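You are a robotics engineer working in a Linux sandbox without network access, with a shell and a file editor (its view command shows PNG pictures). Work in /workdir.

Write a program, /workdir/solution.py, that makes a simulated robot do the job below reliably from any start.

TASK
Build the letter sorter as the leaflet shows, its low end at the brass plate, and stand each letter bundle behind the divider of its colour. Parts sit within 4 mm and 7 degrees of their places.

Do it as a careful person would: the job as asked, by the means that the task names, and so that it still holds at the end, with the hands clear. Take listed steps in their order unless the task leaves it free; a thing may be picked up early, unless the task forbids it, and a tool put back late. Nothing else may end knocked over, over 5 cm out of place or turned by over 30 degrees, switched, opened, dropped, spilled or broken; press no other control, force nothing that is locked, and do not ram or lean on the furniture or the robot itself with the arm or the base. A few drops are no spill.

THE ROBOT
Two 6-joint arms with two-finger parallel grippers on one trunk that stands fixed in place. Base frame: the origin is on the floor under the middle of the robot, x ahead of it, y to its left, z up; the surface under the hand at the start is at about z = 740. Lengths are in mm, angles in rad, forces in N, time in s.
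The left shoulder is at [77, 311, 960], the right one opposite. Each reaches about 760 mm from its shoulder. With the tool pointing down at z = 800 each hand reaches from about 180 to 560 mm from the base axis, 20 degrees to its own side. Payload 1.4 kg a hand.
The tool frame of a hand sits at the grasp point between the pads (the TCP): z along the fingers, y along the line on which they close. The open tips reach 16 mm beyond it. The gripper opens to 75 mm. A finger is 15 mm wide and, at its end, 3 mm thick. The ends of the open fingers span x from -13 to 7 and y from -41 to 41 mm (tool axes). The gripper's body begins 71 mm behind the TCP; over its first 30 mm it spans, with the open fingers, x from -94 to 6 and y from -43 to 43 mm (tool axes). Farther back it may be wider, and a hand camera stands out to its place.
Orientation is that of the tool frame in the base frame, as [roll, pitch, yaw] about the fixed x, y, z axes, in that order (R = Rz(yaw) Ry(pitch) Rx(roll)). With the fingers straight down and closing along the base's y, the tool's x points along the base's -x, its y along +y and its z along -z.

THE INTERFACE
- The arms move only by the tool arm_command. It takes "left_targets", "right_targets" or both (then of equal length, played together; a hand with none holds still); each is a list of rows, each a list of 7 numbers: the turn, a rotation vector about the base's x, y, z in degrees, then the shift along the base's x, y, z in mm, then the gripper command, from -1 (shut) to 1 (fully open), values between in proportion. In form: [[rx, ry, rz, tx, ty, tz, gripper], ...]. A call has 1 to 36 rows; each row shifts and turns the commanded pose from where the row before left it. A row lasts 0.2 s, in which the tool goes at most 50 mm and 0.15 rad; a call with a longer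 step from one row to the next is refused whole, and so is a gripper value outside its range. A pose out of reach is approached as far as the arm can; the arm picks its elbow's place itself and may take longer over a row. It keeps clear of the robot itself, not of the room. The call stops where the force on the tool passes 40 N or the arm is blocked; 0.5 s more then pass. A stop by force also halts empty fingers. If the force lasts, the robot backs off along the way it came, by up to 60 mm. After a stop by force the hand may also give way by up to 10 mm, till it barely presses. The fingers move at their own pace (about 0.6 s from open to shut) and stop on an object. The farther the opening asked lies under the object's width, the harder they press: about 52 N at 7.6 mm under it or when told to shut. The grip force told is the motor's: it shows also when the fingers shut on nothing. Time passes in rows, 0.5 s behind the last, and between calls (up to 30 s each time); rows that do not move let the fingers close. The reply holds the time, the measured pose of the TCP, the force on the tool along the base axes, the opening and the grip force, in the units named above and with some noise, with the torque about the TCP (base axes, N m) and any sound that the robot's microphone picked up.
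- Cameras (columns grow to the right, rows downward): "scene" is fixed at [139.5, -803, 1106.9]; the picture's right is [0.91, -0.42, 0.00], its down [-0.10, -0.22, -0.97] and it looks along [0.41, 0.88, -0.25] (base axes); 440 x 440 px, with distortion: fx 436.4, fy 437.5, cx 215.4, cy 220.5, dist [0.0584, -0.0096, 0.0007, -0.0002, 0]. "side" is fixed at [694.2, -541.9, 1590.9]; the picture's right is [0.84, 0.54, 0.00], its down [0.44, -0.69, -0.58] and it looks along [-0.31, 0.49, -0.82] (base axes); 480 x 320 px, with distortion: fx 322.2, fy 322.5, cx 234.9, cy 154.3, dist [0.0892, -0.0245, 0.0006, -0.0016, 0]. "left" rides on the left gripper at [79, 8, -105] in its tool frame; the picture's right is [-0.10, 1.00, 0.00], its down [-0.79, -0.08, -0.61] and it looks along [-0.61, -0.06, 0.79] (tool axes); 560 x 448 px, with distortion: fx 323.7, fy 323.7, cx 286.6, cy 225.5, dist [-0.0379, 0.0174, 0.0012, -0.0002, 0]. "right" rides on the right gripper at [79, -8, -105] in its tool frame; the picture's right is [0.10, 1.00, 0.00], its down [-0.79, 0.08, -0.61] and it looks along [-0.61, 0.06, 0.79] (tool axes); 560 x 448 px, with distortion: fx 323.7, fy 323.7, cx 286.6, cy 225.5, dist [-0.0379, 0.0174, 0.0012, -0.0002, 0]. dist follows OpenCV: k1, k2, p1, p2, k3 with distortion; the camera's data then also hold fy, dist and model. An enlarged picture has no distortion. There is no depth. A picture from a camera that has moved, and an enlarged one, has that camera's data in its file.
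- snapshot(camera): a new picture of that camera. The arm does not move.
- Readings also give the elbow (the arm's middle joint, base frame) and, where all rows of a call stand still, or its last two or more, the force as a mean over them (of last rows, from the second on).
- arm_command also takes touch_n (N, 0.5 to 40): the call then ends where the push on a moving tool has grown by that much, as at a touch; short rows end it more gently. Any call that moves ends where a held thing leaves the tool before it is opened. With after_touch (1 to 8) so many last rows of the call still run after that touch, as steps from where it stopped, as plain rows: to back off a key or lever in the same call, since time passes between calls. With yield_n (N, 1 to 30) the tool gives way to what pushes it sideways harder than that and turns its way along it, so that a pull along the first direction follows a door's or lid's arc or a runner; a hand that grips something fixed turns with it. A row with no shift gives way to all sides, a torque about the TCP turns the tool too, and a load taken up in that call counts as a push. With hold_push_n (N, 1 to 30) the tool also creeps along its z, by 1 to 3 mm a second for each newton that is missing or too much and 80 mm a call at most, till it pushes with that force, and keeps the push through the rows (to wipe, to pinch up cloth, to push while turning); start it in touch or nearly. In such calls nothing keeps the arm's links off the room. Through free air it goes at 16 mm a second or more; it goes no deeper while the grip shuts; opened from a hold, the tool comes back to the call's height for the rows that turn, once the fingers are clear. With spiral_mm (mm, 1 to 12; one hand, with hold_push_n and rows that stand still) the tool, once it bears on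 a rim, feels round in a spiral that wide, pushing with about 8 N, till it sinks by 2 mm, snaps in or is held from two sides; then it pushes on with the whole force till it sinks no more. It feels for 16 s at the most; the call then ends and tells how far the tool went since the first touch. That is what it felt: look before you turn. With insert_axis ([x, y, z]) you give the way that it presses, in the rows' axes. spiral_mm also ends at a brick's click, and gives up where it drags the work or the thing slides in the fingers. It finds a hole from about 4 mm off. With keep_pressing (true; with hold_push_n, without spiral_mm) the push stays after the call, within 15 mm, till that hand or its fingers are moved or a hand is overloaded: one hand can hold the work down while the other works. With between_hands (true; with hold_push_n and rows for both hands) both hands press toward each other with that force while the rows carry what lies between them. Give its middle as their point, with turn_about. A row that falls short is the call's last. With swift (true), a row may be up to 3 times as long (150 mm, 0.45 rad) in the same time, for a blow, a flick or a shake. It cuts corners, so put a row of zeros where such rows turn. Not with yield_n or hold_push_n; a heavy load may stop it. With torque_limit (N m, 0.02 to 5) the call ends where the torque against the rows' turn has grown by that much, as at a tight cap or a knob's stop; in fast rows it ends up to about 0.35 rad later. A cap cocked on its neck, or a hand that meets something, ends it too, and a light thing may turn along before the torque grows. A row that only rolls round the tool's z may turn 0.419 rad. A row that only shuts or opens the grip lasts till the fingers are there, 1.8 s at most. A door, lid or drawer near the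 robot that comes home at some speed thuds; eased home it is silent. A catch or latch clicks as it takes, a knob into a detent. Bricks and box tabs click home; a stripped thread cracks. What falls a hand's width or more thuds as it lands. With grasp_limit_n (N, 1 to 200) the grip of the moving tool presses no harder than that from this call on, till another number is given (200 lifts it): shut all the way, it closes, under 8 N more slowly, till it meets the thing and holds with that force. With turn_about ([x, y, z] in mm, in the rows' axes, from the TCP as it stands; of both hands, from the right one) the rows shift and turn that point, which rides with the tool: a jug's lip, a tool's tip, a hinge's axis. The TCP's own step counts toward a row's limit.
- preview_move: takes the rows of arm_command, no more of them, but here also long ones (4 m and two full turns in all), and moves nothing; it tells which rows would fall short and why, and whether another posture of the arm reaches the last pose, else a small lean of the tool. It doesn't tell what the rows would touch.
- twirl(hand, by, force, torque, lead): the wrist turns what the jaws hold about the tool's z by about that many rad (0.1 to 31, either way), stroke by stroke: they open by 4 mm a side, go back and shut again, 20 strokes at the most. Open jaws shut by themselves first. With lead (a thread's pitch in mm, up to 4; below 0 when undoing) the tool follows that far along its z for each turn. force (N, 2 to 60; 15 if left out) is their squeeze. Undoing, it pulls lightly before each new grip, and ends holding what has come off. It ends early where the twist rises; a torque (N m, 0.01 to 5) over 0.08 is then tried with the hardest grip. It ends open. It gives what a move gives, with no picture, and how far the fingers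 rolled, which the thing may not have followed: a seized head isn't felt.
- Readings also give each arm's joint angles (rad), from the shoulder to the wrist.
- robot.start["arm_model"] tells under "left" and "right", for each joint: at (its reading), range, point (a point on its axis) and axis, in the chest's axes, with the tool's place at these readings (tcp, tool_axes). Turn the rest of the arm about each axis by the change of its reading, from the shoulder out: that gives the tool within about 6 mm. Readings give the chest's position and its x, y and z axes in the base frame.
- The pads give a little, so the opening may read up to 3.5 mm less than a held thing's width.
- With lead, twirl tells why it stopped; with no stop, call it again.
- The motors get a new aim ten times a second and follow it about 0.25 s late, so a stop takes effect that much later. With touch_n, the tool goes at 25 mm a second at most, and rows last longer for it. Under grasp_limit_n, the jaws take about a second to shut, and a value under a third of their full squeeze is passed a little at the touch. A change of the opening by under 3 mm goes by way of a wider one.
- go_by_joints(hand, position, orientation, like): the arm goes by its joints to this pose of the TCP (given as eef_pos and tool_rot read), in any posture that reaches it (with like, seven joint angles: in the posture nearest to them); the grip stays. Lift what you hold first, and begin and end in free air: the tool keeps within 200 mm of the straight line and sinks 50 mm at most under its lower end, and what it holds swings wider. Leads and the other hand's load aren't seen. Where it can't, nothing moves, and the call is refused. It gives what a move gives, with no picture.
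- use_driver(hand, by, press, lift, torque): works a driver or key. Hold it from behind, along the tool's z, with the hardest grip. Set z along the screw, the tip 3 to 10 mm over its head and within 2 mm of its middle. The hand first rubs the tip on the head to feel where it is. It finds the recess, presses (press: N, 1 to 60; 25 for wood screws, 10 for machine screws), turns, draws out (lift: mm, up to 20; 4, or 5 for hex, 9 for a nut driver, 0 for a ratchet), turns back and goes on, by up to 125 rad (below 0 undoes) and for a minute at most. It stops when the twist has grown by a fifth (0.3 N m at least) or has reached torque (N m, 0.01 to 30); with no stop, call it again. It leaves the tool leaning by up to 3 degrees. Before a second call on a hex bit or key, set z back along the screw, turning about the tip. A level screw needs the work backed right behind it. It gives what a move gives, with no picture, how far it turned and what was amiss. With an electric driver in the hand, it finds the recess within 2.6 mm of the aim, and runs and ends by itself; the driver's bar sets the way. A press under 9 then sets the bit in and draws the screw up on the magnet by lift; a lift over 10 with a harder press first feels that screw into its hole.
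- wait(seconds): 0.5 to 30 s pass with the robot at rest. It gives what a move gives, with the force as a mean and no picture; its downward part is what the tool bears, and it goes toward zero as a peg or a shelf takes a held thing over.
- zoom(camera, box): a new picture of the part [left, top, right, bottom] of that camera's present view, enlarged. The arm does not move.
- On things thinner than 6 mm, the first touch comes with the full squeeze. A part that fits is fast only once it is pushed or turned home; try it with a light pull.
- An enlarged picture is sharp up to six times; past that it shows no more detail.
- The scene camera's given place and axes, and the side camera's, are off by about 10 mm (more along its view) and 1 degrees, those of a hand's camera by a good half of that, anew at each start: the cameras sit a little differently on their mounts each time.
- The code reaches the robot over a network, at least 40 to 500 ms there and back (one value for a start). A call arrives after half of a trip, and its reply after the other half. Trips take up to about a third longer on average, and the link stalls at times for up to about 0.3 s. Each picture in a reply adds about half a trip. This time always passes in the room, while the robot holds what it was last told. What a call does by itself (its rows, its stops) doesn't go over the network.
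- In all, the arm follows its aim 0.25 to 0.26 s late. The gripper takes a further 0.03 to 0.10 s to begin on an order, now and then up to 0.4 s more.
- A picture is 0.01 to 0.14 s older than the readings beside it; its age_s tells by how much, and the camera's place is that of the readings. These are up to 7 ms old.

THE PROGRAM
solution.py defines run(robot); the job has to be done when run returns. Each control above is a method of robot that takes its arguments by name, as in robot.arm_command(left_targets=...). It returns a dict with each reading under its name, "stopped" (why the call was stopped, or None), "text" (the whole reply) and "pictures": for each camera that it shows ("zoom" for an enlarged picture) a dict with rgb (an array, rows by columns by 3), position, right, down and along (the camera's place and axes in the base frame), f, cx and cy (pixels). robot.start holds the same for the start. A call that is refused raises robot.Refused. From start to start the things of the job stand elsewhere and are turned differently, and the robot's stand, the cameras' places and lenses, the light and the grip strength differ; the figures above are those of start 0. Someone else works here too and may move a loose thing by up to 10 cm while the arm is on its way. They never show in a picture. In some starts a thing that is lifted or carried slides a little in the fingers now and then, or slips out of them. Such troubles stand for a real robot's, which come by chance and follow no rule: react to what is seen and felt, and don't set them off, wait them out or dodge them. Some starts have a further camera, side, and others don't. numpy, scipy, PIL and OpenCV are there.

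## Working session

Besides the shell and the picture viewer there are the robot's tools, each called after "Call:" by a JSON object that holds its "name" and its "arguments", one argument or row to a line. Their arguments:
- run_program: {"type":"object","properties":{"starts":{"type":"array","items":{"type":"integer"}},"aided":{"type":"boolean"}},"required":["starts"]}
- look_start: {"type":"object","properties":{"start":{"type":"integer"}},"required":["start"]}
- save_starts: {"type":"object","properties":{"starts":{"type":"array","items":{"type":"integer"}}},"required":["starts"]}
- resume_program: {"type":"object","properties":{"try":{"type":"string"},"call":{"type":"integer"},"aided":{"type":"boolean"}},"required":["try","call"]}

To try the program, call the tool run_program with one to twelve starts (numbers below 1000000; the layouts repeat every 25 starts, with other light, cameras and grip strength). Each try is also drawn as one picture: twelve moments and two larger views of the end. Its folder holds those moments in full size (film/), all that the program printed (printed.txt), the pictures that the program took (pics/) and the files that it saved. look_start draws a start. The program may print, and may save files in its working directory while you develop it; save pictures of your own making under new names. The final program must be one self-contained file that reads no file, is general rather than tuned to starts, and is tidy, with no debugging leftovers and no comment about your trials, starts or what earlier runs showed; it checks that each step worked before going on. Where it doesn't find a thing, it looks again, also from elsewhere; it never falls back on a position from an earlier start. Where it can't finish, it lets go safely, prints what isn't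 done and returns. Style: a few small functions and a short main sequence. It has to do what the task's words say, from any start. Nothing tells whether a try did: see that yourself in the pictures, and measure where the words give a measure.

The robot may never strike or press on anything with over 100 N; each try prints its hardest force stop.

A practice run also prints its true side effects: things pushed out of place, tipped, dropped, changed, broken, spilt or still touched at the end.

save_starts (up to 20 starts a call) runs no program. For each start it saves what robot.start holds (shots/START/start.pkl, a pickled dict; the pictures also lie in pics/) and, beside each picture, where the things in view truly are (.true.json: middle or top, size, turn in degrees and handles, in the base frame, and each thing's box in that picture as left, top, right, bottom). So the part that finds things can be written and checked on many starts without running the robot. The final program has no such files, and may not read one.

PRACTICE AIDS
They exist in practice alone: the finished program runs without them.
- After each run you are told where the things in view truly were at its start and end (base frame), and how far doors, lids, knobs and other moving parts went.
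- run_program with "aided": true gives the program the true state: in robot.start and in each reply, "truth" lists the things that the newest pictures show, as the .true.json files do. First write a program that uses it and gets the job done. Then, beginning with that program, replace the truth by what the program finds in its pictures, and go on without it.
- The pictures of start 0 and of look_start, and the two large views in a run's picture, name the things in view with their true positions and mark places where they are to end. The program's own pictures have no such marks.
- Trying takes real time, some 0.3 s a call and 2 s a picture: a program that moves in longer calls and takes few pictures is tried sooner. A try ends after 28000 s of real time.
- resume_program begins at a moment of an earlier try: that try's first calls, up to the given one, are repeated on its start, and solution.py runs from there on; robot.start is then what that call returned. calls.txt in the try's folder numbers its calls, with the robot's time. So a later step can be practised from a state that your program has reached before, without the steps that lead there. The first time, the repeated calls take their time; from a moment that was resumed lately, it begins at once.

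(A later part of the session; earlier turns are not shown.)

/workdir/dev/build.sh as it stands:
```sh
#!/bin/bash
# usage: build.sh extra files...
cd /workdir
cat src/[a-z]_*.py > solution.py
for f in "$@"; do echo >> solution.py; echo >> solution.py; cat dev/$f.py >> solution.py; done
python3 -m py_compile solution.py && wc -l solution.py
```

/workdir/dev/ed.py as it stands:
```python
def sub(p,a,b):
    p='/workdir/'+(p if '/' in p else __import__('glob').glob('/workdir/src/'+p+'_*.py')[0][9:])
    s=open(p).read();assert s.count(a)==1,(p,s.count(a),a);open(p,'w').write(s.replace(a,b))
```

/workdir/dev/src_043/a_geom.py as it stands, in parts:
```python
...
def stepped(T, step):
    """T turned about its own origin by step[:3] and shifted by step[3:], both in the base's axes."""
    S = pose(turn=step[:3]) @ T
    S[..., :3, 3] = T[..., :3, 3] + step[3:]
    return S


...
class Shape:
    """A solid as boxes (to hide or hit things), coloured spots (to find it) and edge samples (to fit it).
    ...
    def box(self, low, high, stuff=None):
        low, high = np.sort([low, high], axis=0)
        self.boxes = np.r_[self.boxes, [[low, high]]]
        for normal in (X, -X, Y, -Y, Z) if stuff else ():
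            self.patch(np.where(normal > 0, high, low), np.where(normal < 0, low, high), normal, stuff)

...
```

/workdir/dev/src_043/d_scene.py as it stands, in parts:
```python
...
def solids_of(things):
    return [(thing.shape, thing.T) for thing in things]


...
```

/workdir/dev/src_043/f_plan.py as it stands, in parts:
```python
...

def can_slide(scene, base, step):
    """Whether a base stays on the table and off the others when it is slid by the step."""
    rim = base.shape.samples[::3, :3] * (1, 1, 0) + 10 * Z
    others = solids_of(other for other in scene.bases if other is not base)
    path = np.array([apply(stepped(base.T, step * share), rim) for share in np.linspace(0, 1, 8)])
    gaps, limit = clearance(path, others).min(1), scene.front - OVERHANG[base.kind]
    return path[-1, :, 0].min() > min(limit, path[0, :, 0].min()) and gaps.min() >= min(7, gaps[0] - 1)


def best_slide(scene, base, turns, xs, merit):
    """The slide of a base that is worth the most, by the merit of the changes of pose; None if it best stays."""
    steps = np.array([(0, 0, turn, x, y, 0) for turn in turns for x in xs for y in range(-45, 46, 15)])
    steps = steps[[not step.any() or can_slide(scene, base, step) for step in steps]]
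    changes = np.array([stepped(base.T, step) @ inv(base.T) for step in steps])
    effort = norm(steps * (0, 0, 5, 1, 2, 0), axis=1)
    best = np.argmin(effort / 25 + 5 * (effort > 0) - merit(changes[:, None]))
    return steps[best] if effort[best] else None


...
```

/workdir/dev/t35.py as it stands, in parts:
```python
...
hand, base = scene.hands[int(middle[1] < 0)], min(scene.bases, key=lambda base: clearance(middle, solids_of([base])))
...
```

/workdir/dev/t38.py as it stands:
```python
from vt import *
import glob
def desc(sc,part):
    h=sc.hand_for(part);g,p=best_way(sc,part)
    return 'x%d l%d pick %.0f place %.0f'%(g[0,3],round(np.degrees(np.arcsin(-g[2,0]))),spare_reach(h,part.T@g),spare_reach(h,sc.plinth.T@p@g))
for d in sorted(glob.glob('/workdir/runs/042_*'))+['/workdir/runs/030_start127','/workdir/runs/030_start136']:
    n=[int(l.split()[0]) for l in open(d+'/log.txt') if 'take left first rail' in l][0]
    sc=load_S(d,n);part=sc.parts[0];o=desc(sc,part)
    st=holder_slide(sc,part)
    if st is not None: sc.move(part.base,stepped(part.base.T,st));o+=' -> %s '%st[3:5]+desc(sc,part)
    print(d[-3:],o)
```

```bash
cd /workdir; for s in 173 161; do echo == $s; awk '/build first rail/{p=1} /build second rail/{p=0} p' runs/043_start$s/log.txt | grep -v -e ' sight ' -e ' grip ' | awk '/put first rail/{p=1} p' | grep -v ' follow ' | cut -c1-170; done
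```

```text
== 173
 89  159   put first rail
 92  164    watch 0.82 0.91 off [5.8 4.4 1.8 10.3 9.3 130.5] hold [-0.1 -0.1 0 -0.7 0 -1.4]
 95  168    watch 0.87 0.90 off [-0.2 0.2 0.2 1.2 -1.2 45] hold [-0.1 0 0.2 -0.3 -0.4 -0.9]
 98  170    watch 0.87 0.90 off [0 0.3 -0.1 -1 0 22.3] hold [-0.2 -0.1 0.1 -0.3 -0.3 -1]
101  172    watch 0.91 0.90 off [0 -0.3 -0.2 0.3 -0.3 18.6] hold [-0.1 -0.3 0.1 -0.5 -0.2 -1.7]
104  174    watch 0.89 0.91 off [-0.4 3.3 -0.1 -0.6 0.2 6.2] hold [-0.2 3.1 0.2 -3.8 -0.5 2.2]
107  177    watch 0.91 0.91 off [-0.4 3.3 0 -1.8 -0.2 23.1] hold [-0.3 3.1 0.3 -3.9 -0.6 1.9]
107  177    !! put the first rail has not gone in
107  177   !! build the first rail has not gone in
107  177  recover
107  177  build first rail
107  177   plinth_slide None
109  182   put first rail
111  182    watch 0.90 0.90 off [-0.4 3.3 0 -2.1 0.1 23.7] hold [-0.3 3.2 0.2 -3.9 -0.5 2.1]
114  185    watch 0.87 0.91 off [0.7 0.6 0.3 0.4 -0.3 48.5] hold [-0.3 3.1 0.1 -4.1 -0.5 1.9]
117  187    watch 0.88 0.90 off [0.1 -0.3 0.1 -0.8 0.9 18.7] hold [-0.2 3 0.1 -4.2 -0.4 1.3]
120  189    watch 0.88 0.91 off [-0.2 -0.2 0.1 0.3 0.5 17.7] hold [-0.2 3.1 0.1 -4 -0.4 1.8]
123  191    watch 0.88 0.91 off [-0.2 0.1 0.1 0.4 0.4 1.1] hold [-0.2 3.1 0.1 -3.8 -0.4 2.2]
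123  191    let_go
== 161
 67  132   put first rail
 70  139    watch 0.96 0.92 off [-1.4 -3.5 -0.9 7.1 10.3 130.7] hold [0.1 -0.2 -0.2 1.7 0 -4.2]
 73  144    watch 0.97 0.94 off [0.2 0.1 0 -1 2.9 44.4] hold [0.2 -0.3 -0.2 1.7 0.2 -4.1]
 76  146    watch 0.95 0.93 off [0.2 -0.3 0.1 2.2 1 21.3] hold [0.8 -0.4 -0.1 1.8 1 -4.2]
 79  149    watch 0.95 0.93 off [0 0.2 0 -0.1 0.9 18.9] hold [0.9 -0.4 0 1.9 1 -4.4]
 82  153    watch 0.94 0.91 off [-0.1 3.4 -0.2 -0.8 0.9 5.1] hold [0.7 3.7 -0.1 -2.9 0.9 0.8]
 82  153    let_go
 85  159   !! build the first rail has not stayed in its place
 85  159  recover
 85  159  build first rail
 85  159   plinth_slide None
 88  172   take left first rail x -60 lean 0
 95  182   take width 5.4 off [-0.4 -0.1 0.1 0.1 0.4 1.1]
 97  184   put first rail
 99  184    watch 0.94 0.91 off [0.6 3.2 -0.1 -1 -0.6 29.6] hold [0.6 3.3 -0.2 -6.1 0 5.9]
102  188    watch 0.94 0.93 off [-0.3 0.5 0.1 -0.8 0.9 48.1] hold [0.6 3.3 -0.2 -6.1 0 6]
105  191    watch 0.94 0.92 off [0.3 0 0 -1.3 1.3 19.9] hold [0.9 3.4 -0.1 -6.2 0.3 6]
108  194    watch 0.91 0.92 off [0.2 -0.5 0 -0.4 0.6 1.3] hold [0.8 3.3 -0.1 -6.1 0.3 5.6]
108  194    let_go
```

```bash
cd /workdir/dev; cat > e40.py <<'E'
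from ed import sub
sub('f','''def can_slide(scene, base, step):
    """Whether a base stays on the table and off the others when it is slid by the step."""
    rim = base.shape.samples[::3, :3] * (1, 1, 0) + 10 * Z
    others = solids_of(other for other in scene.bases if other is not base)
''','''def home_of(holder):
    """As a solid, the core of the place where a holder stood. It has to stay free for the holder's return."""
    core, corner = Shape(), (holder.size / 2 - 32) * (1, 1, 0)
    core.box(-corner, corner + 20 * Z)
    return core, stepped(holder.T, -holder.dragged)


def can_slide(scene, base, step):
    """Whether a base stays on the table and off the others when it is slid by the step."""
    rim = base.shape.samples[::3, :3] * (1, 1, 0) + 10 * Z
    others = solids_of(other for other in scene.bases if other is not base)
    others += [home_of(holder) for holder in scene.holders if holder is not base]
''')
sub('f',"effort / 25 + 5 * (effort > 0)","effort / 25 + 8 * (effort > 0)")
E
python3 e40.py; python3 t38.py; ./build.sh dbg
```

```text
137 x20 l40 pick 3 place 20
138 x20 l10 pick 17 place 20
139 x60 l10 pick 20 place 20
140 x-60 l10 pick 17 place 20
141 x-20 l40 pick 20 place 20
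142 x-20 l40 pick 20 place 20
143 x-60 l10 pick 20 place 20
144 x-60 l10 pick 20 place 20
145 x-60 l10 pick 20 place 20
146 x20 l0 pick 20 place 20
147 x-20 l0 pick 20 place 20
148 x60 l10 pick -95 place -7 -> [-10  45] x60 l10 pick 4 place -7
127 x-60 l10 pick -130 place 20 -> [-50  30] x-60 l10 pick 8 place 20
136 x-60 l10 pick 17 place 20
1897 solution.py
```

```bash
cd /workdir; cat src/h_fetch.py
```

```text
# ---------------------------------------------------------------- fetching a part that has fallen

def unexplained(view, scene, part):
    """For a view's coarse cells: the depth of what is known to be there, and how much better each stuff would suit."""
    (maps, rays), eye = view.coarse(), view.T[:3, 3]
    known = [thing for thing in scene.things if thing is not part]
    solids = solids_of(known) + [scene.table()] + [(shape, view.T @ T) for shape, T in view.riders]
    depths = np.array([first_hit(eye, rays, [solid]) for solid in solids])
    stuffs = [np.unique(thing.shape.samples[:, 12]).astype(int) for thing in known] + [[STUFF.index('table')]] * 2
    expected = np.array([maps[own].max(0) for own in stuffs])[depths.argmin(0), np.arange(len(rays))]
    gains = maps - np.where(np.isfinite(depths.min(0)), expected, 1)
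    gains[:, -1] = 0
    return depths.min(0), gains


def colour_merit(views, scene, part):
    """A measure of how much of the unexplained colour a part would account for, by its turns and its middle's places."""
    clues, spots = [(view, *unexplained(view, scene, part)) for view in views], part.shape.spots

    def merit(turns, places):
        R, total = turns.as_matrix().swapaxes(1, 2), 0
        points, normals = (spots[:, :3] - part.middle) @ R + places[:, None], spots[:, 3:6] @ R
        for view, depth, gains in clues:
            cells, away = view.cells(points), (points - view.T[:3, 3]) @ view.T[:3, 2]
            area = (normals * (view.T[:3, 3] - points)).sum(-1).clip(0) / away ** 3
            total += (gains[spots[:, 6].astype(int), cells] * area * (away < depth[cells] + 4)).sum(1)
        return total
    return merit


def likely_rests(views, scene, part):
    """Poses of a part, flat or aslant and near where it was, that suit the colours in the views."""
    merit, random, count = colour_merit(views, scene, part), scene.random, 4000

    def lowest(turns):
        return TABLE - ((part.corners - part.middle) @ turns.as_matrix()[:, 2].T).min(0)

    for flat, T in product((True, False, False), (part.T, scene.holder_of(part).T @ part.slot)):
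        angles = random.random((count, 3)) * 360
        angles[:, :2] = (0, 90) if flat else angles[:, :2]
        turns = Rotation.from_euler('yxz', angles, degrees=True)
        heights = lowest(turns) + random.choice([0, 10, 24, 24, 100 * random.random()], count)
        places = np.c_[apply(T, part.middle)[:2] + random.normal(0, 70, (count, 2)), heights]
        for spread in (16, 12, 9, 7, 5, 4, 3, 2):
            best = np.argsort(-merit(turns, places))[:60].repeat(20)
            wobble = random.normal(0, spread, (2, len(best), 3))
            turns = Rotation.from_rotvec(wobble[0] * (Z if flat else .7), degrees=True) * turns[best]
            places = places[best] + wobble[1]
            places[:, 2] = np.maximum(places[:, 2], lowest(turns))
        best = merit(turns, places).argmax()
        for flip in (0 * Z, 180 * X, 180 * Y, 180 * Z):
            yield pose(places[best], turns[best].as_rotvec(degrees=True)) @ pose(turn=flip) @ pose(-part.middle)


def lettering(view, scene, part):
    """How much more lettering the view shows in the upper half of a bundle's band than in the lower."""
    z, x = np.mgrid[9:82:2, -32:33:2]
    face = np.full(x.shape, 12 * np.sign(apply(inv(part.T), view.T[:3, 3])[1]))
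    points = apply(part.T, np.stack([x, face, z], -1))
    free = ~view.hidden(points.reshape(-1, 3), solids_of(scene.things)).reshape(x.shape)
    roughness = abs(np.gradient(np.log(view.colours(view.project(points)).sum(-1) + 12), axis=1))
    return ((roughness - .03) * free * np.sign(z - 45)).sum()


def make_out(views, scene, part):
    """Finds how a fallen part lies: the pose, resting on something, at which the views show most of its edges."""
    holder, trials = scene.holder_of(part), [(0, part.T)]
    others = solids_of(other for other in scene.parts if other is not part)
    around = others + solids_of(scene.bases) + [scene.table()]
    toppled = [holder.T @ part.slot @ pose((0, aside, 15 + abs(tilt) / 30), tilt * X)
               for aside in (-20, 0, 20) for tilt in (-90, -50, -20, 20, 50, 90)]
    for T in [holder.T @ part.slot, scene.plinth.T @ part.place, *toppled, *likely_rests(views, scene, part)]:
        part.T = T
        share = best_fit(views, [part], scene.things, (part, T, (6, 6, 6, 12, 12, 12), None), (30, 10, 4), (8, 4))
        shown = sum(len(visible_edges(view, part.shape, part.T, solids_of(scene.things))) for view in views)
        points = apply(part.T, part.shape.points())
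        possible = clearance(points, around).min() < 6 < np.median(clearance(points, others)) + 3
        trials.append(((share - .5) * shown * possible, part.T))
    evidence, found = max(trials, key=lambda trial: trial[0])
    part.T = found if evidence > 15 else trials[0][1]
    if evidence <= 15:
        raise Trouble(f'the {part.name} cannot be found')
    if part.kind == 'bundle' and sum(lettering(view, scene, part) for view in views) < 0:
        part.T = part.T @ pose(part.size[2] * Z, 180 * Y)
    for (base, seat), turn in product(((holder, part.slot), (scene.plinth, part.place)), (0, 180)):
        if near(part.T, base.T @ seat @ pose(turn=turn * Z), 8, 7):
            part.base, part.seat = base, seat @ pose(turn=turn * Z)


def locate(scene, part):
    """Looks from three places for a part that has fallen, and notes how it lies."""
    spot, views = np.r_[apply(part.T, part.middle)[:2], TABLE + 40], []
    hand, bases = scene.hands[int(spot[1] < 0)], sorted(scene.bases, key=lambda base: norm(base.T[:3, 3] - spot))
    spot[0] = min(spot[0], (spot[0] + bases[0].T[0, 3]) / 2)  # the nearest base has to show too
    eyes = np.mgrid[100:spot[0] - 20:40, -250:251:50, 1040:1101:30].reshape(3, -1).T + spot[1] * Y
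    poses = np.array([hand.aimed(eye, spot) for eye in eyes])
    cost = scene.shuffled(norm(eyes - spot, axis=1) + 20 * np.maximum(0, 10 - hand.reach(poses)), 40)
    stand_back(scene.other(hand), scene)
    hand.opening = 75
    for _ in range(3):
        hand.travel(poses[cost.argmin()], scene.headroom())
        cost += 2 * np.maximum(0, 220 - norm(eyes - eyes[cost.argmin()], axis=1))
        if not views:
            with suppress(Lost):
                sight(hand, scene, bases[1])
            views.append(sight(hand, scene, bases[0]))
        elif lock(hand, view := hand.look(), scene, bases[0]) > SEEN:
            views.append(view)
    make_out(views, scene, part)


def rim_grips(part, depth):
    """Grips from all round a part's rim, and their awkwardness."""
    samples, solid, rows = part.shape.samples, [(part.shape, np.eye(4))], []
    for x, _, z, *_, out_x, _, out_z in samples[(samples[:, 10] > .9) & (abs(samples[:, 7]) < .1)][::4, :9]:
        for lean, way in product(range(-40, 41, 20), (0, 180)):
            grip = pose((x, 0, z), Y * bearing((-out_z, -out_x))) @ pose(depth * Z, lean * Y) @ pose(turn=way * Z)
            if clearance(apply(grip, [(-9, 0, 5), (12, 0, 5), (0, 0, 18)]), solid).max() < 0:
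                rows.append((grip, abs(lean) / 20 + norm(grip[:3, 3] - part.middle) / 25))
    (grips, cost), aloft = columns(rows), pose(2 * TABLE * Z)
    free = room_for_hand(aloft @ grips, part.wide, [(part.shape, aloft)])
    return grips[free], cost[free]


def loose_grips(part):
    """Rim grips, deep or shallow and aslant, and pinches across the edges of a board: each with its slant and cost."""
    rows = [(grip, np.eye(4), cost) for grip, cost in zip(*rim_grips(part, part.depth))]
    for (grip, cost), slant in product(zip(*rim_grips(part, 2)), (0, -22, 22)):
        rows.append((grip, pose(7 * Z, slant * X) @ pose(-7 * Z), cost + 6 + abs(slant) / 2))
    for (spot, turn), side, way in product(PINCHES.get(part.kind, ()), (-90, 90), (0, 180)):
        rows.append((pose(spot, side * X) @ pose(turn=(turn + way) * Z) @ pose((1, 0, -9.5)), np.eye(4), 14))
    return columns(rows)


def gap_on_the_way(tool, opening, solids):
    """How near the hand comes to the solids on its way in along the fingers."""
    hand, way = hand_shape(opening, camera=True), [tool @ pose(-back * Z) for back in (0, 30, 70, 110)]
    gap = clearance(np.concatenate([apply(T, hand.points()) for T in way]), solids).min()
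    points = np.concatenate([apply(T, shape.points()) for shape, T in solids])
    return min(gap, clearance(points, [(hand, T) for T in way]).min()) if gap > 0 else gap


def with_room(merits, gap, ample):
    """The merits of the better choices, less what each lacks of an ample gap. Those with hardly any gap drop out."""
    rated = np.full(len(merits), -np.inf)
    for index in np.argsort(-merits)[:500]:
        if merits[index] > max(rated.max() - 4, -70) and (share := min(1, gap(index) / ample)) > .3:
            rated[index] = merits[index] - 20 * (1 - share)
    return rated


def best_places(hand, scene, part, grips):
    """For each grip on a part: the pose on the plinth that the hand can best give it, and the reach in hand there."""
    places, fits = room_on_plinth(scene, part, grips)
    reach = np.where(fits, spare_reach(hand, scene.plinth.T @ places[:, None] @ grips), -200)
    return places[reach.argmax(0)], reach.max(0)


def best_fetch(scene, part):
    """The merit, the hand, the grip, its slant and the opening with which a fallen part is best picked up."""
    (grips, slants, cost), solids = loose_grips(part), solids_of(scene.things) + [scene.table()]
    tools, pinch = part.T @ grips @ slants, abs(grips[:, 1, 1]) < .5
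    openings = np.where(pinch, PINCH_WIDTH.get(part.kind, 0) + (4 if part.kind == 'divider' else 12), part.wide)
    cost = scene.shuffled(cost + 12 * tools[:, 2, 2], 3)
    merits = np.array([spare_reach(hand, tools, tools @ pose(-80 * Z)) - cost
                       + 12 * (best_places(hand, scene, part, grips)[1] > 0) for hand in scene.hands])
    rated = with_room(merits.max(0), lambda i: gap_on_the_way(tools[i] @ pose(-13 * Z * pinch[i]), openings[i], solids), 4)
    best = rated.argmax()
    return rated[best], scene.hands[merits[:, best].argmax()], grips[best], slants[best], openings[best]


def way_to_rim(scene, part, base):
    """The next push on a bundle that lies flat on a base: first till it overhangs the far rim, then till it tips."""
    way = max((X, -X, Y, -Y), key=lambda way: base.T[0, :3] @ way)
    length = abs(base.size @ way) / 2 + 7 - apply(inv(base.T) @ part.T, part.middle) @ way
    shift = base.T[:3, :3] @ way * np.clip(length if length < 20 else length - 10, 3, 70)
    path = apply(part.T, part.shape.points()) + np.linspace(6 * Z, 6 * Z + shift, 8)[:, None]
    around = solids_of(thing for thing in scene.things if thing is not part)
    if part.kind != 'bundle' or abs(part.T[2, 1]) < .98 or path[..., 2].min() < TABLE + 20 or clearance(path, around).min() < 0:
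        raise Trouble(f'the {part.name} lies where it cannot be gripped')
    return shift


def pushing_poses(hand, scene, part, shift):
    """The poses at which the shut fingers begin and end a push on a flat bundle's edge."""
    middle, fingers = apply(part.T, part.middle) - 4 * Z, hand_shape(0).points()
    around, rows = solids_of(thing for thing in scene.things if thing is not part), []
    for lean, back, turn in product(sorted(range(-24, 25, 6), key=abs), range(90, 50, -2), (90, -90)):
        start = pose(middle - back * unit(shift), (bearing(shift) + turn) * Z) @ DOWN @ pose(turn=lean * X) @ pose(-16 * Z)
        gap = clearance(apply(start, fingers), solids_of([part])).min()
        if 3 < gap < 9 and gap_on_the_way(start, 0, around) > 3:
            rows.append((start, shifted(start, shift + gap * unit(shift))))
    if not rows:
        raise Trouble(f'there is no room to push the {part.name}')
    return max(rows, key=lambda row: spare_reach(hand, *row))


def push_to_rim(scene, part):
    """Pushes a bundle that lies flat on a base toward the rim, so that a finger can get under it."""
    middle = apply(part.T, part.middle)
    hand, base = scene.hands[int(middle[1] < 0)], min(scene.bases, key=lambda base: clearance(middle, solids_of([base])))
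    shift = way_to_rim(scene, part, base)
    start, end, lying = inv(base.T) @ [*pushing_poses(hand, scene, part, shift), part.T]
    stand_back(scene.other(hand), scene)
    hand.opening = 0
    hand.travel(base.T @ start, scene.headroom())
    home_in(hand, lambda: shifted(base.T @ start, 30 * Z), lambda: sight(hand, scene, base), 2)
    hand.go(base.T @ start, pace=5)
    for _ in range(8):
        rest = step_to(hand.T, base.T @ end)[3:]
        if rest @ unit(shift) < 1.5 or not near(hand.read, hand.aim, 15, 5):
            break
        step = rest * min(.8, 25 / norm(rest))
        hand.go(shifted(hand.T, step), pace=4)
        part.T = shifted(base.T @ lying, (shift - rest + step) * (1, 1, 0))
        with suppress(Lost):
            sight(hand, scene, base)
    hand.relax()
    hand.go(shifted(hand.T, 60 * Z - 5 * unit(shift)), pace=6)


def descend(hand, scene, goal):
    """Travels to above the goal, and comes down toward it as far as there is ample room."""
    hand.travel(goal, scene.headroom())
    solids = solids_of(scene.things) + [scene.table()]
    way = [shifted(goal, up * Z) for up in np.arange(0, hand.T[2, 3] - goal[2, 3] - 15, 15)[::-1]]
    if free := list(takewhile(lambda T: gap_on_the_way(T, hand.opening, solids) > 25, way)):
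        hand.go(free[-1], pace=20)


def take_loose(hand, scene, part, grip, opening):
    """Takes a part that stands in no base, after a look at it from aside."""
    tool, hand.opening = part.T @ grip, opening
    away = 2 * unit(tool[:3, 3] - apply(scene.other(hand).T, -120 * Z)) + (0, hand.side, 1)
    asides = [tool @ pose((0, aside * np.sign(away @ tool[:3, 1]), -100)) for aside in (80, 55, 30, 0)]
    descend(hand, scene, max(asides, key=lambda T: min(hand.reach(T), -10)))
    eye_on(hand, scene, part, (4, 4, 4, 14, 14, 14))
    descend(hand, scene, part.T @ grip @ pose(-80 * Z))
    out = -(part.T @ grip)[:3, 2]
    try:
        hand.hold = take(hand, scene, part, grip, out)
    except Trouble:
        hand.go(shifted(hand.T, 40 * out))
        raise
    hand.part = part


def check_hold(hand, scene):
    """Looks how the part sits in the hand; it may have swung about the line on which the fingers close."""
    part = hand.part
    with suppress(Missing):  # edge on, it may show too little of itself
        eye_on(hand, scene, part, (*(2 + 10 * abs(hand.hold[1, :3])), 6, 6, 6))
        hand.hold = stepped(hand.hold, step_to(hand.hold, inv(hand.T) @ part.T) * BETWEEN_PADS)
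    hand.carry_along()


def meeting(giver, scene, part):
    """The pose in the air in which a part is best handed over, and the grip by which the other hand takes it."""
    taker, (grips, cost), count = scene.other(giver), rim_grips(part, part.depth), 20000
    holding = [(hand_shape(giver.width, camera=True), inv(giver.hold))]
    worth = np.maximum(best_places(taker, scene, part, grips)[1], -40) - scene.shuffled(cost, 5)
    worth = with_room(worth, lambda i: gap_on_the_way(grips[i], part.wide, holding), 70)
    poses, trials = np.tile(np.eye(4), (count, 1, 1)), []
    poses[:, :3, :3] = Rotation.from_quat(scene.random.normal(size=(count, 4))).as_matrix()
    poses[:, :3, 3] = scene.random.uniform((250, -100, 60), (480, 100, 180), (count, 3)) + scene.headroom() * Z
    for best in np.argsort(-worth)[:12]:
        given, taken = poses @ inv(giver.hold), poses @ grips[best]
        outline = np.r_[apply(inv(giver.hold), giver.outline()), apply(grips[best], HAND_CORNERS)]
        too_low = (poses[:, 2, :3] @ outline.T).min(1) + poses[:, 2, 3] < scene.headroom()
        between_wrists = ((given - taken) @ WRIST)[:, 1] * giver.side
        merit = spare_reach(giver, given, given @ pose(-70 * Z)) + spare_reach(taker, taken, taken @ pose(-100 * Z)) + worth[best]
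        merit += np.minimum(between_wrists, 350) / 10 - 15 * (given + taken)[:, 2, 2] - 500 * too_low
        trials.append((merit.max(), poses[merit.argmax()], grips[best]))
    merit, T, grip = max(trials, key=lambda trial: trial[0])
    if merit == -np.inf:
        raise Trouble(f'the {part.name} leaves no room for the other hand')
    return T, grip


def hand_over(giver, scene, part):
    """Passes a part to the other hand."""
    taker = scene.other(giver)
    stand_back(taker, scene)
    T, grip = meeting(giver, scene, part)
    giver.travel(T @ inv(giver.hold), scene.headroom())
    check_hold(giver, scene)
    take_loose(taker, scene, part, grip, part.wide)
    let_go(giver, part, -giver.T[:3, 2])
    stand_back(giver, scene)


def fetch(scene, part):
    """Finds a fallen part, and picks it up unless it stands in a base."""
    for _ in range(5):
        locate(scene, part)
        if part.base:
            return
        merit, hand, grip, slant, opening = best_fetch(scene, part)
        if merit > -np.inf:
            stand_back(scene.other(hand), scene)
            take_loose(hand, scene, part, grip @ slant, opening)
            hand.hold = slant @ hand.hold
            return
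        push_to_rim(scene, part)
    raise Trouble(f'the {part.name} lies where it cannot be gripped')


def retrieve(scene, part):
    """Gets hold of a fallen part, and passes it from hand to hand till it is held so that it can go in."""
    if not scene.hand_with(part):
        fetch(scene, part)
    for _ in range(3):
        if hand := scene.hand_with(part):
            hand.go(hand.raised(hand.T, scene.headroom()), pace=8)
            check_hold(hand, scene)
            (place,), (reach,) = best_places(hand, scene, part, inv(hand.hold)[None])
            if reach < -30:
                hand_over(hand, scene, part)
                continue
            part.place = place
        part.fallen = False
        return
    raise Trouble(f'the {part.name} is not held so that it can go in')
```

```bash
cd /workdir; cat src/b_vision.py src/e_see.py
```

```text
# ---------------------------------------------------------------- fitting shapes to pictures

def camera_pose(picture):
    T = pose(picture['position'])
    T[:3, :3] = Rotation.from_matrix(np.c_[picture['right'], picture['down'], picture['along']]).as_matrix()
    return T


def tint(rgb):
    logs = np.log(rgb + 4)
    return logs[..., [0, 2]] - logs[..., [1]]


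def likeness(rgb, stuff):
    """How much colours look like the stuff (an index into STUFF), from 0 to 1."""
    model = np.array(list(TINTS.values()), np.float32)[stuff]
    return np.exp(-.5 * (((tint(rgb) - model[..., :2]) / model[..., 2:]) ** 2).sum(-1))


class View:
    """An undistorted picture with the pose T of its camera, and the solids that ride on the camera."""

    def __init__(self, picture, T, balance=1, riders=()):
        self.rgb = cv2.GaussianBlur(picture['rgb'].astype(np.float32), (0, 0), .6) * np.float32(balance)
        self.f, self.centre, self.T = picture['f'], np.array([picture['cx'], picture['cy']]), T
        self.size, self.riders = np.array(self.rgb.shape[1::-1]), riders

    def project(self, points):
        local = apply(inv(self.T), points)
        return local[..., :2] / np.maximum(local[..., 2:], 1) * self.f + self.centre

    def inside(self, pixels):
        return ((pixels > 3) & (pixels < self.size - 4)).all(-1)

    def hidden(self, points, solids):
        return pierced(self.T[:3, 3], points, [(shape, self.T @ T) for shape, T in self.riders] + solids)

    def coarse(self):
        """For cells of four pixels square: their likeness to each stuff, and their points at a depth of 1 mm."""
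        small = cv2.resize(self.rgb, self.size // 4, interpolation=cv2.INTER_AREA)
        pixels = np.indices(small.shape[:2]).reshape(2, -1).T[:, ::-1] * 4 + 1.5
        points = apply(self.T, np.c_[(pixels - self.centre) / self.f, np.ones(len(pixels))])
        return np.stack([likeness(small, stuff).ravel() for stuff in range(len(STUFF))]), points

    def cells(self, points):
        """The coarse cells that show the points; for those outside the picture, the last cell."""
        pixels = self.project(points)
        return np.where(self.inside(pixels), pixels.astype(int) // 4 @ (1, self.size[0] // 4), -1)

    def colours(self, pixels):
        pixels = pixels.astype(np.float32)
        return cv2.remap(self.rgb, pixels[..., 0], pixels[..., 1], cv2.INTER_LINEAR, borderMode=cv2.BORDER_REPLICATE)


def visible_edges(view, shape, T, solids):
    """The edge samples of a shape at T that the view should show, in the base frame."""
    s = shape.samples.copy()
    s[:, :3] = apply(T, s[:, :3])
    s[:, 3:12] = (s[:, 3:12].reshape(-1, 3) @ T[:3, :3].T).reshape(-1, 9)
    grazing = np.where((s[:, 6:9] == s[:, 9:12]).all(1, keepdims=True), .2, .05)
    facing = np.einsum('nfk,nk->nf', s[:, 6:12].reshape(-1, 2, 3), unit(view.T[:3, 3] - s[:, :3])) > grazing
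    keep = facing.any(1) & (~facing.all(1) | (s[:, 14] > 0)) & view.inside(view.project(s[:, :3]))
    keep[keep] = ~view.hidden(s[keep, :3], solids)
    return np.c_[s[keep], facing[keep]]


def edge_candidates(view, s, radius):
    """Across each sample: the offsets (px) and strengths of the likeliest edges, and px per mm of motion."""
    pixel = view.project(s[:, :3])
    along = view.project(s[:, :3] + s[:, 3:6]) - pixel
    length, along = norm(along, axis=1) * s[:, 15], unit(along)
    across = along[:, ::-1] * (1, -1)
    line = pixel[:, None] + np.arange(-radius - 4, radius + 5)[:, None] * across[:, None]
    rgb = sum(view.colours(line + k * along[:, None]) for k in (-1, 0, 1)) / 3
    change = rgb[:, 3:-1] - rgb[:, 1:-3]
    slope = np.sqrt(change.mean(-1) ** 2 + 4 * change.var(-1))
    before, here, after = slope[:, 1:-3], slope[:, 2:-2], slope[:, 3:-1]
    peak = (here > before) & (here >= after) & view.inside(line[:, 4:-4])
    offset = np.arange(-radius, radius + 1) + .5 * (before - after) / np.minimum(before - 2 * here + after, -1e-6)
    side_a, side_b = rgb[:, 6:-2], rgb[:, 2:-6]
    contrast = (here / (rgb[:, 4:-4].mean(-1) + 15)) ** 2
    strength = peak * contrast / (contrast + .008)
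    stuff, facing = s[:, 12:14].astype(int), s[:, 16:18] > 0
    for face, (near, far) in enumerate(((side_a, rgb[:, 8:]), (side_b, rgb[:, :-8]))):
        alike = np.maximum(likeness(near, stuff[:, [face]]), .7 * likeness(far, stuff[:, [face]]))
        strength *= np.where(facing[:, [face]], .1 + .9 * alike, 1)
    # Between two faces of one colour, the one that faces upward is the brighter.
    upward = np.where(facing.all(1), s[:, 8] - s[:, 11], (facing[:, 0] & (s[:, 8] > .6)) * 1. - (facing[:, 1] & (s[:, 11] > .6)))
    darker = (side_a - side_b).sum(-1) * (upward * (abs(upward) > .5))[:, None] < 0
    strength *= np.where(darker & (norm(tint(side_a) - tint(side_b), axis=-1) < .25), .2, 1)
    best = np.argsort(-strength, axis=1)[:, :min(8, 2 + radius // 3)]
    gradient = np.stack([((view.project(s[:, :3] + .01 * axis) - pixel) * across).sum(1) * 100 for axis in (X, Y, Z)], 1)
    offset = np.take_along_axis(np.where(peak, offset, 1e3), best, 1)
    return offset, np.take_along_axis(strength, best, 1), gradient, np.minimum(length / 4, 1)


def motion_rows(points, gradient, T):
    """Px of edge motion per degree and mm that the pose T, which carries the points, moves in its own axes."""
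    return np.c_[np.radians(np.cross(points - T[:3, 3], gradient)) @ T[:3, :3], gradient @ T[:3, :3]]


def solve(J, offset, strength, weight, stiffness, pull, starts, widths):
    """The step that best lays the samples on candidate edges, searched from many starts with narrowing windows."""
    steps = starts
    for width in widths:
        miss = offset - (steps @ J.T)[..., None]
        match = strength / (1 + (miss / width) ** 2) ** 2
        choice = match.argmax(-1)[..., None]
        miss, match = (np.take_along_axis(v, choice, -1)[..., 0] for v in (miss, match))
        score = match @ weight - .1 * (((steps @ stiffness) - 2 * pull) * steps).sum(1)
        w = match * weight / max(1, width / 2) ** 2
        normal = (J.T * w[:, None]) @ J + stiffness
        steps = steps + np.linalg.solve(normal, ((w * miss) @ J + pull - steps @ stiffness)[..., None])[..., 0]
    return steps[score.argmax()]


def own_step(T, other):
    """The turn and shift from T to the other pose, in T's own axes."""
    return step_to(np.eye(4), inv(T) @ other)


def belief_terms(free, beliefs):
    """Normal equations of the beliefs: (thing, expected pose, spread, what it rides on or None)."""
    stiffness, pull = np.zeros((6 * len(free),) * 2), np.zeros(6 * len(free))
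    for thing, expected, spread, carrier in beliefs:
        rows = np.zeros((6, len(free), 6))
        rows[:, free.index(thing)] = np.eye(6)
        if carrier in free:
            R, lever = expected[:3, :3].T, np.radians(np.cross(np.eye(3), expected[:3, 3])).T
            rows[:, free.index(carrier)] = -np.block([[R, 0 * R], [R @ lever, R]])
        rows = rows.reshape(6, -1) / np.c_[list(spread)]
        stiffness += rows.T @ rows
        pull += rows.T @ (own_step(thing.T, expected if carrier is None else carrier.T @ expected) / spread)
    return stiffness, pull


def fit(views, things, solids, beliefs, radii):
    """Moves the views and things that the beliefs name until the things' edges lie on those in the pictures.

    One round for each search radius (px). Notes each thing's share of matched edges, and returns that of all.
    """
    free = list(dict.fromkeys(belief[0] for belief in beliefs))
    random, blocks = np.random.default_rng(0), []
    for thing in things:
        thing.share = 0
    for radius in radii:
        blocks, owner = [], []
        for view in views:
            for index, thing in enumerate(things):
                s = visible_edges(view, thing.shape, thing.T, [(solid.shape, solid.T) for solid in solids])
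                if len(s):
                    offset, strength, gradient, weight = edge_candidates(view, s, radius)
                    J = np.zeros((len(s), len(free), 6))
                    for mover, sign in ((thing, 1), (view, -1)):
                        if mover in free:
                            J[:, free.index(mover)] = sign * motion_rows(s[:, :3], gradient, mover.T)
                    blocks.append((J.reshape(len(s), -1), offset, strength, weight))
                    owner += [index] * len(s)
        if not blocks:
            break
        J, offset, strength, weight = (np.concatenate(column) for column in zip(*blocks))
        stiffness, pull = belief_terms(free, beliefs)
        starts, some, widths = np.zeros((1, len(pull))), slice(None), [2.5, 2, 1.5, 1.5, 1.5, 1.5]
        if radius > 5:
            spread = inv(stiffness + J.T @ J / len(J) / (radius / 3) ** 2)
            starts = random.multivariate_normal(starts[0], spread, 4 * radius) * np.c_[np.linspace(0, 1.3, 4 * radius)]
            some = slice(None, None, 1 + len(J) // 600)
            widths = list(np.geomspace(radius / 5 + 1, 2, 9)) + [2, 2]
        step = solve(J[some], offset[some], strength[some], weight[some], stiffness, pull, starts, widths)
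        for mover, own in zip(free, step.reshape(-1, 6)):
            mover.T = mover.T @ pose(own[3:], own[:3])
    if not blocks:
        return 0
    matched = ((abs(offset - (J @ step)[:, None]) < 1.3) & (strength > .15)).any(1) * weight
    hits, counts = (np.bincount(owner, values, len(things)) for values in (matched, weight))
    for thing, share in zip(things, hits / (counts + 3)):
        thing.share = share
    return hits.sum() / (counts.sum() + 10)


def place_all(movers, poses):
    for mover, T in zip(movers, poses):
        mover.T = T


def best_fit(views, things, solids, belief, *rounds):
    """Fits the one mover of the belief with each list of radii in turn, till most edges match, and keeps the best."""
    mover, trials = belief[0], []
    start = mover.T
    for radii in rounds:
        mover.T = start
        trials.append((fit(views, things, solids, [belief], radii), mover.T))
        if trials[-1][0] > .85:
            break
    share, mover.T = max(trials, key=lambda trial: trial[0])
    return share


# ---------------------------------------------------------------- finding things

LOOSE_VIEW = (3, 3, 3, 14, 14, 14)  # spreads of beliefs: degrees about, then mm along, a thing's own x, y and z
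PLAY = (2.5, .3, .6, 3, 1.2, .4)
SEEN, FOUND = .55, .64  # the share of its edges that a thing must show where it is expected, and elsewhere
WHOLE_TABLE = [(x, y) for x in (400, 550) for y in range(-375, 376, 150)]
VANTAGES = [((170, 190, 1130), (400, 150)), ((230, 330, 1130), (500, 30)), ((250, 330, 1150), (480, 330))]


class Lost(Trouble):
    """A base is not where it was last seen."""

    def __init__(self, base):
        super().__init__(f'the {base.name} is not where it was')
        self.base = base


class Missing(Trouble):
    """A part is not where it should be."""

    def __init__(self, part):
        super().__init__(f'the {part.name} is not where it should be')
        self.part = part


def calibrate(hand):
    """Finds the camera's cast from the table's colour, and how it sits on the hand from the fingers' outlines."""
    view = hand.look()
    rgb = view.colours(view.project(np.mgrid[360:700:8, -500:500:8, TABLE:TABLE + 1][..., 0].T)).reshape(-1, 3)
    cast = np.ones(3)
    for _ in range(6):
        weight = likeness(rgb * cast, STUFF.index('table')) ** .3
        cast = TABLE_COLOUR / np.average(rgb, axis=0, weights=weight)
    hand.balance = hand.balance * cast
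    view.T, view.rgb, view.riders = hand.given_mount, view.rgb * np.float32(cast), []
    fingers = SimpleNamespace(shape=finger_outlines(), T=np.eye(4))
    share = fit([view], [fingers], [], [(view, view.T, (.6, .6, .6, 6, 6, 9), None)], (60, 12, 4))
    if share > .75:
        hand.mount = view.T
    return share > .75


def standing(scene, base):
    """The beliefs that the parts on a base stand at their seats."""
    return [(part, part.upright(), PLAY, None) for part in scene.group(base)[1:]]


def lock(hand, view, scene, base):
    """Fits the view to a base and its parts, and returns the share of their edges that it shows."""
    group, solids = scene.group(base), scene.things + [scene.other(hand)]
    loose = (view, view.T, LOOSE_VIEW, None)
    share = best_fit([view], group, solids, loose, (5, 5, 4), (40, 10, 4))
    if share < .35:
        return share
    fit([view], group, solids, [loose], (4,))
    for belief in standing(scene, base):
        if belief[0].share < .7:
            best_fit([view], belief[:1], solids, belief, (4,), (18, 8, 4), (40, 10, 4))
    return fit([view], group, solids, [loose] + standing(scene, base), (4, 4))


def likely_poses(view, scene, base, yaws):
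    """The poses of a base on the table at which its colours and those of its parts match the view best."""
    (maps, rays), eye = view.coarse(), view.T[:3, 3]
    maps[:, view.hidden(eye + 500 * (rays - eye), [])] = maps[:, -1] = .25
    grid = np.mgrid[-72:73:12, -72:73:12, :1].reshape(3, -1).T
    taken, found = np.array([other.T[:3, 3] for other in scene.bases if other is not base]), []
    for T in (on_table(*centre, yaw) for centre in WHOLE_TABLE for yaw in yaws):
        solids = [(thing.shape, T @ thing.seat) for thing in scene.group(base)]
        spots = np.concatenate([np.c_[apply(at, shape.spots[:, :3]), shape.spots[:, 3:6] @ at[:3, :3].T,
                                      shape.spots[:, 6]] for shape, at in solids])
        weight = (spots[:, 3:6] * unit(eye - spots[:, :3])).sum(1)
        seen = weight > .15
        seen[seen] = ~pierced(eye, spots[seen, :3], solids)
        stuff, weight = spots[seen, 6].astype(int), weight[seen]
        weight *= 1 / weight.sum() + 1 / np.bincount(stuff, weight)[stuff] / len(set(stuff))  # rare colours count more
        score = maps[stuff, view.cells(spots[seen, :3] + grid[:, None])] @ weight
        score *= norm(T[:3, 3] + grid[:, None] - taken, axis=-1).min(1) > 160
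        found.append((score.max(), shifted(T, grid[score.argmax()])))
    chosen = []
    for _, T in sorted(found, key=lambda item: -item[0]):
        if sum(norm((T - other)[:3, 3]) < 80 for other in chosen) < 6:
            chosen.append(T)
    return chosen[:12]


def adopt(hand, view, scene, base):
    """Takes the hand's height and tilt from a fitted view, and the base's place on the table."""
    change = stepped(view.T, -step_to(hand.T @ hand.mount, view.T) * FLAT) @ inv(view.T)
    scene.move(base, change @ base.T)
    view.T = change @ view.T
    hand.seen_from(view)


def search(hand, view, scene, base, yaws):
    """Looks for a base all over the table and tells whether the view shows it."""
    group, camera, trials = scene.group(base), view.T, []
    before = [thing.T for thing in group]
    for T in likely_poses(view, scene, base, yaws):
        place_all([view] + group, [camera] + [T @ thing.seat for thing in group])
        trials.append((lock(hand, view, scene, base), view.T, [thing.T for thing in group]))
        if len(trials) > 3 and max(trial[0] for trial in trials) > .8:
            break
    share, view.T, poses = max(trials, key=lambda trial: trial[0])
    place_all(group, poses if share > FOUND else before)
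    if share > FOUND:
        adopt(hand, view, scene, base)
    return share > FOUND


def credible(hand, view):
    """Whether a fitted view has the hand's tilt and height anywhere near its readings."""
    error = step_to(hand.read @ hand.mount, view.T)
    return norm(error[:2]) < 10 and abs(error[5]) < 30


def sight(hand, scene, base, focus=None):
    """A fitted view of a base through the hand's camera."""
    view = hand.look(focus)
    if lock(hand, view, scene, base) < SEEN or not credible(hand, view):
        raise Lost(base)
    adopt(hand, view, scene, base)
    return view


def stand_back(hand, scene, vantage=-1):
    """Takes the hand up to a vantage; the last one is the farthest out of the way."""
    (x, y, z), (ahead, aside) = VANTAGES[vantage]
    hand.travel(hand.aimed((x, y * hand.side, z), (ahead, aside * hand.side, TABLE + 20)), scene.headroom())


def find(hand, scene, base, yaws):
    """Looks over the whole table for a base, from one vantage after the other."""
    for vantage in range(len(VANTAGES)):
        stand_back(hand, scene, vantage)
        if search(hand, hand.look(), scene, base, yaws):
            return
    raise Trouble(f'the {base.name} cannot be found')


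def find_again(scene, base):
    for hand in sorted(scene.hands, key=lambda hand: hand.side * hand.T[1, 3]):
        stand_back(hand, scene)
        hand.error = np.zeros(6)
    hand = min(scene.hands, key=lambda hand: 1000 * bool(hand.part) - hand.side * base.T[1, 3])
    hand.opening = 75
    find(hand, scene, base, bearing(base.T[:, 0]) + np.arange(-48, 49, 8))


def square_up(scene):
    """Has the right hand find the plinth too, and turns the scene so that both hands are seen where they are read."""
    (left, right), plinth, by_left = scene.hands, scene.plinth, scene.plinth.T
    find(right, scene, plinth, bearing(by_left[:, 0]) + np.arange(-16, 17, 8))
    seen, read = np.array([inv(by_left) @ left.T, inv(plinth.T) @ right.T]), np.array([left.read, right.read])
    T = on_table(0, 0, bearing((read[0] - read[1])[:, 3]) - bearing((seen[0] - seen[1])[:, 3]))
    T[:2, 3] = (read - T @ seen)[:, :2, 3].mean(0)
    scene.move(plinth, T)
    for hand, relative in zip(scene.hands, seen):
        hand.error = step_to(hand.read, T @ relative)


def table_front(view, plinth):
    """How near to the robot the table reaches in front of the plinth."""
    start = apply(plinth.T, plinth.corners)[:, 0].min() - 15
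    points = np.mgrid[start:150:-3, -150:151:10, TABLE:TABLE + 1][:, :, :, 0].transpose(1, 2, 0) + plinth.T[1, 3] * Y
    pixels = view.project(points)
    on_table_top = ((likeness(view.colours(pixels), STUFF.index('table')) > .2) & view.inside(pixels)).mean(1) > .4
    return points[np.argmin(on_table_top), 0, 0]


def end_face(end):
    """Points on an end face of the plinth, and which of them the brass plate would cover."""
    points = np.array([(x, -107, z) for x in np.r_[-84:-44:4, -28:29:4, 48:85:4] for z in (8, 12, 16)])
    return apply(end, points), abs(points[:, 0]) < 30


def plain_sight(eye, end, scene):
    """How squarely an eye sees an end face of the plinth, or zero where too much of it is hidden."""
    points, on_plate = end_face(end)
    free = ~pierced(eye, points, solids_of(scene.things))
    return -end[:3, 1] @ unit(eye - points.mean(0)) * (min(free[on_plate].mean(), free[~on_plate].mean()) > .6)


def face_brass_plate(scene):
    """Looks at an end of the plinth and turns its frame so that the brass plate is at -y."""
    plinth = scene.plinth
    eyes = [(hand, np.array([x, y * hand.side, 1070])) for hand in scene.hands
            for x in (150, 250, 350) for y in (150, 250, 350, 420)]
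    sights = [(hand, eye, turn) for hand, eye in eyes for turn in (0, 180)
              if hand.reach(hand.aimed(eye, plinth.T[:3, 3])) > 0]
    sights.sort(key=lambda s: -plain_sight(s[1], plinth.T @ pose(turn=s[2] * Z), scene))
    for hand, eye, turn in sights[:6]:
        hand.travel(hand.aimed(eye, plinth.T[:3, 3]), scene.headroom())
        sight(hand, scene, plinth)
        view = sight(hand, scene, plinth, apply(plinth.T, plinth.corners))
        points, on_plate = end_face(plinth.T @ pose(turn=turn * Z))
        free = ~view.hidden(points, solids_of(scene.things))
        yellowness = -tint(view.colours(view.project(points)[None])[0])[:, 1]
        stand_back(hand, scene)
        if min((free & on_plate).sum(), (free & ~on_plate).sum()) > 12:
            brass = np.median(yellowness[free & on_plate]) - np.median(yellowness[free & ~on_plate])
            if not .06 < brass < .14:
                plinth.T = plinth.T @ pose(turn=(turn if brass > .1 else turn + 180) * Z)
                return
    raise Trouble('the brass plate cannot be made out')


def survey(scene):
    (left, right), (boards, letters, plinth) = scene.hands, scene.bases
    for hand in scene.hands:
        if not any(stand_back(hand, scene, vantage) or calibrate(hand) for vantage in range(len(VANTAGES))):
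            raise Trouble(f'the {hand.name} camera does not show its fingers')
    find(left, scene, plinth, range(0, 180, 8))
    square_up(scene)
    find(left, scene, boards, range(0, 360, 8))
    find(right, scene, letters, range(0, 360, 8))
    scene.front = table_front(sight(left, scene, plinth), plinth)
    face_brass_plate(scene)
```

```bash
cd /workdir; dev/build.sh; rm -rf dev/src_044; cp -r src dev/src_044; df -h /workdir | tail -1
```

```text
1749 solution.py
/dev/vda        252G  5.5G   76G   7% /
```

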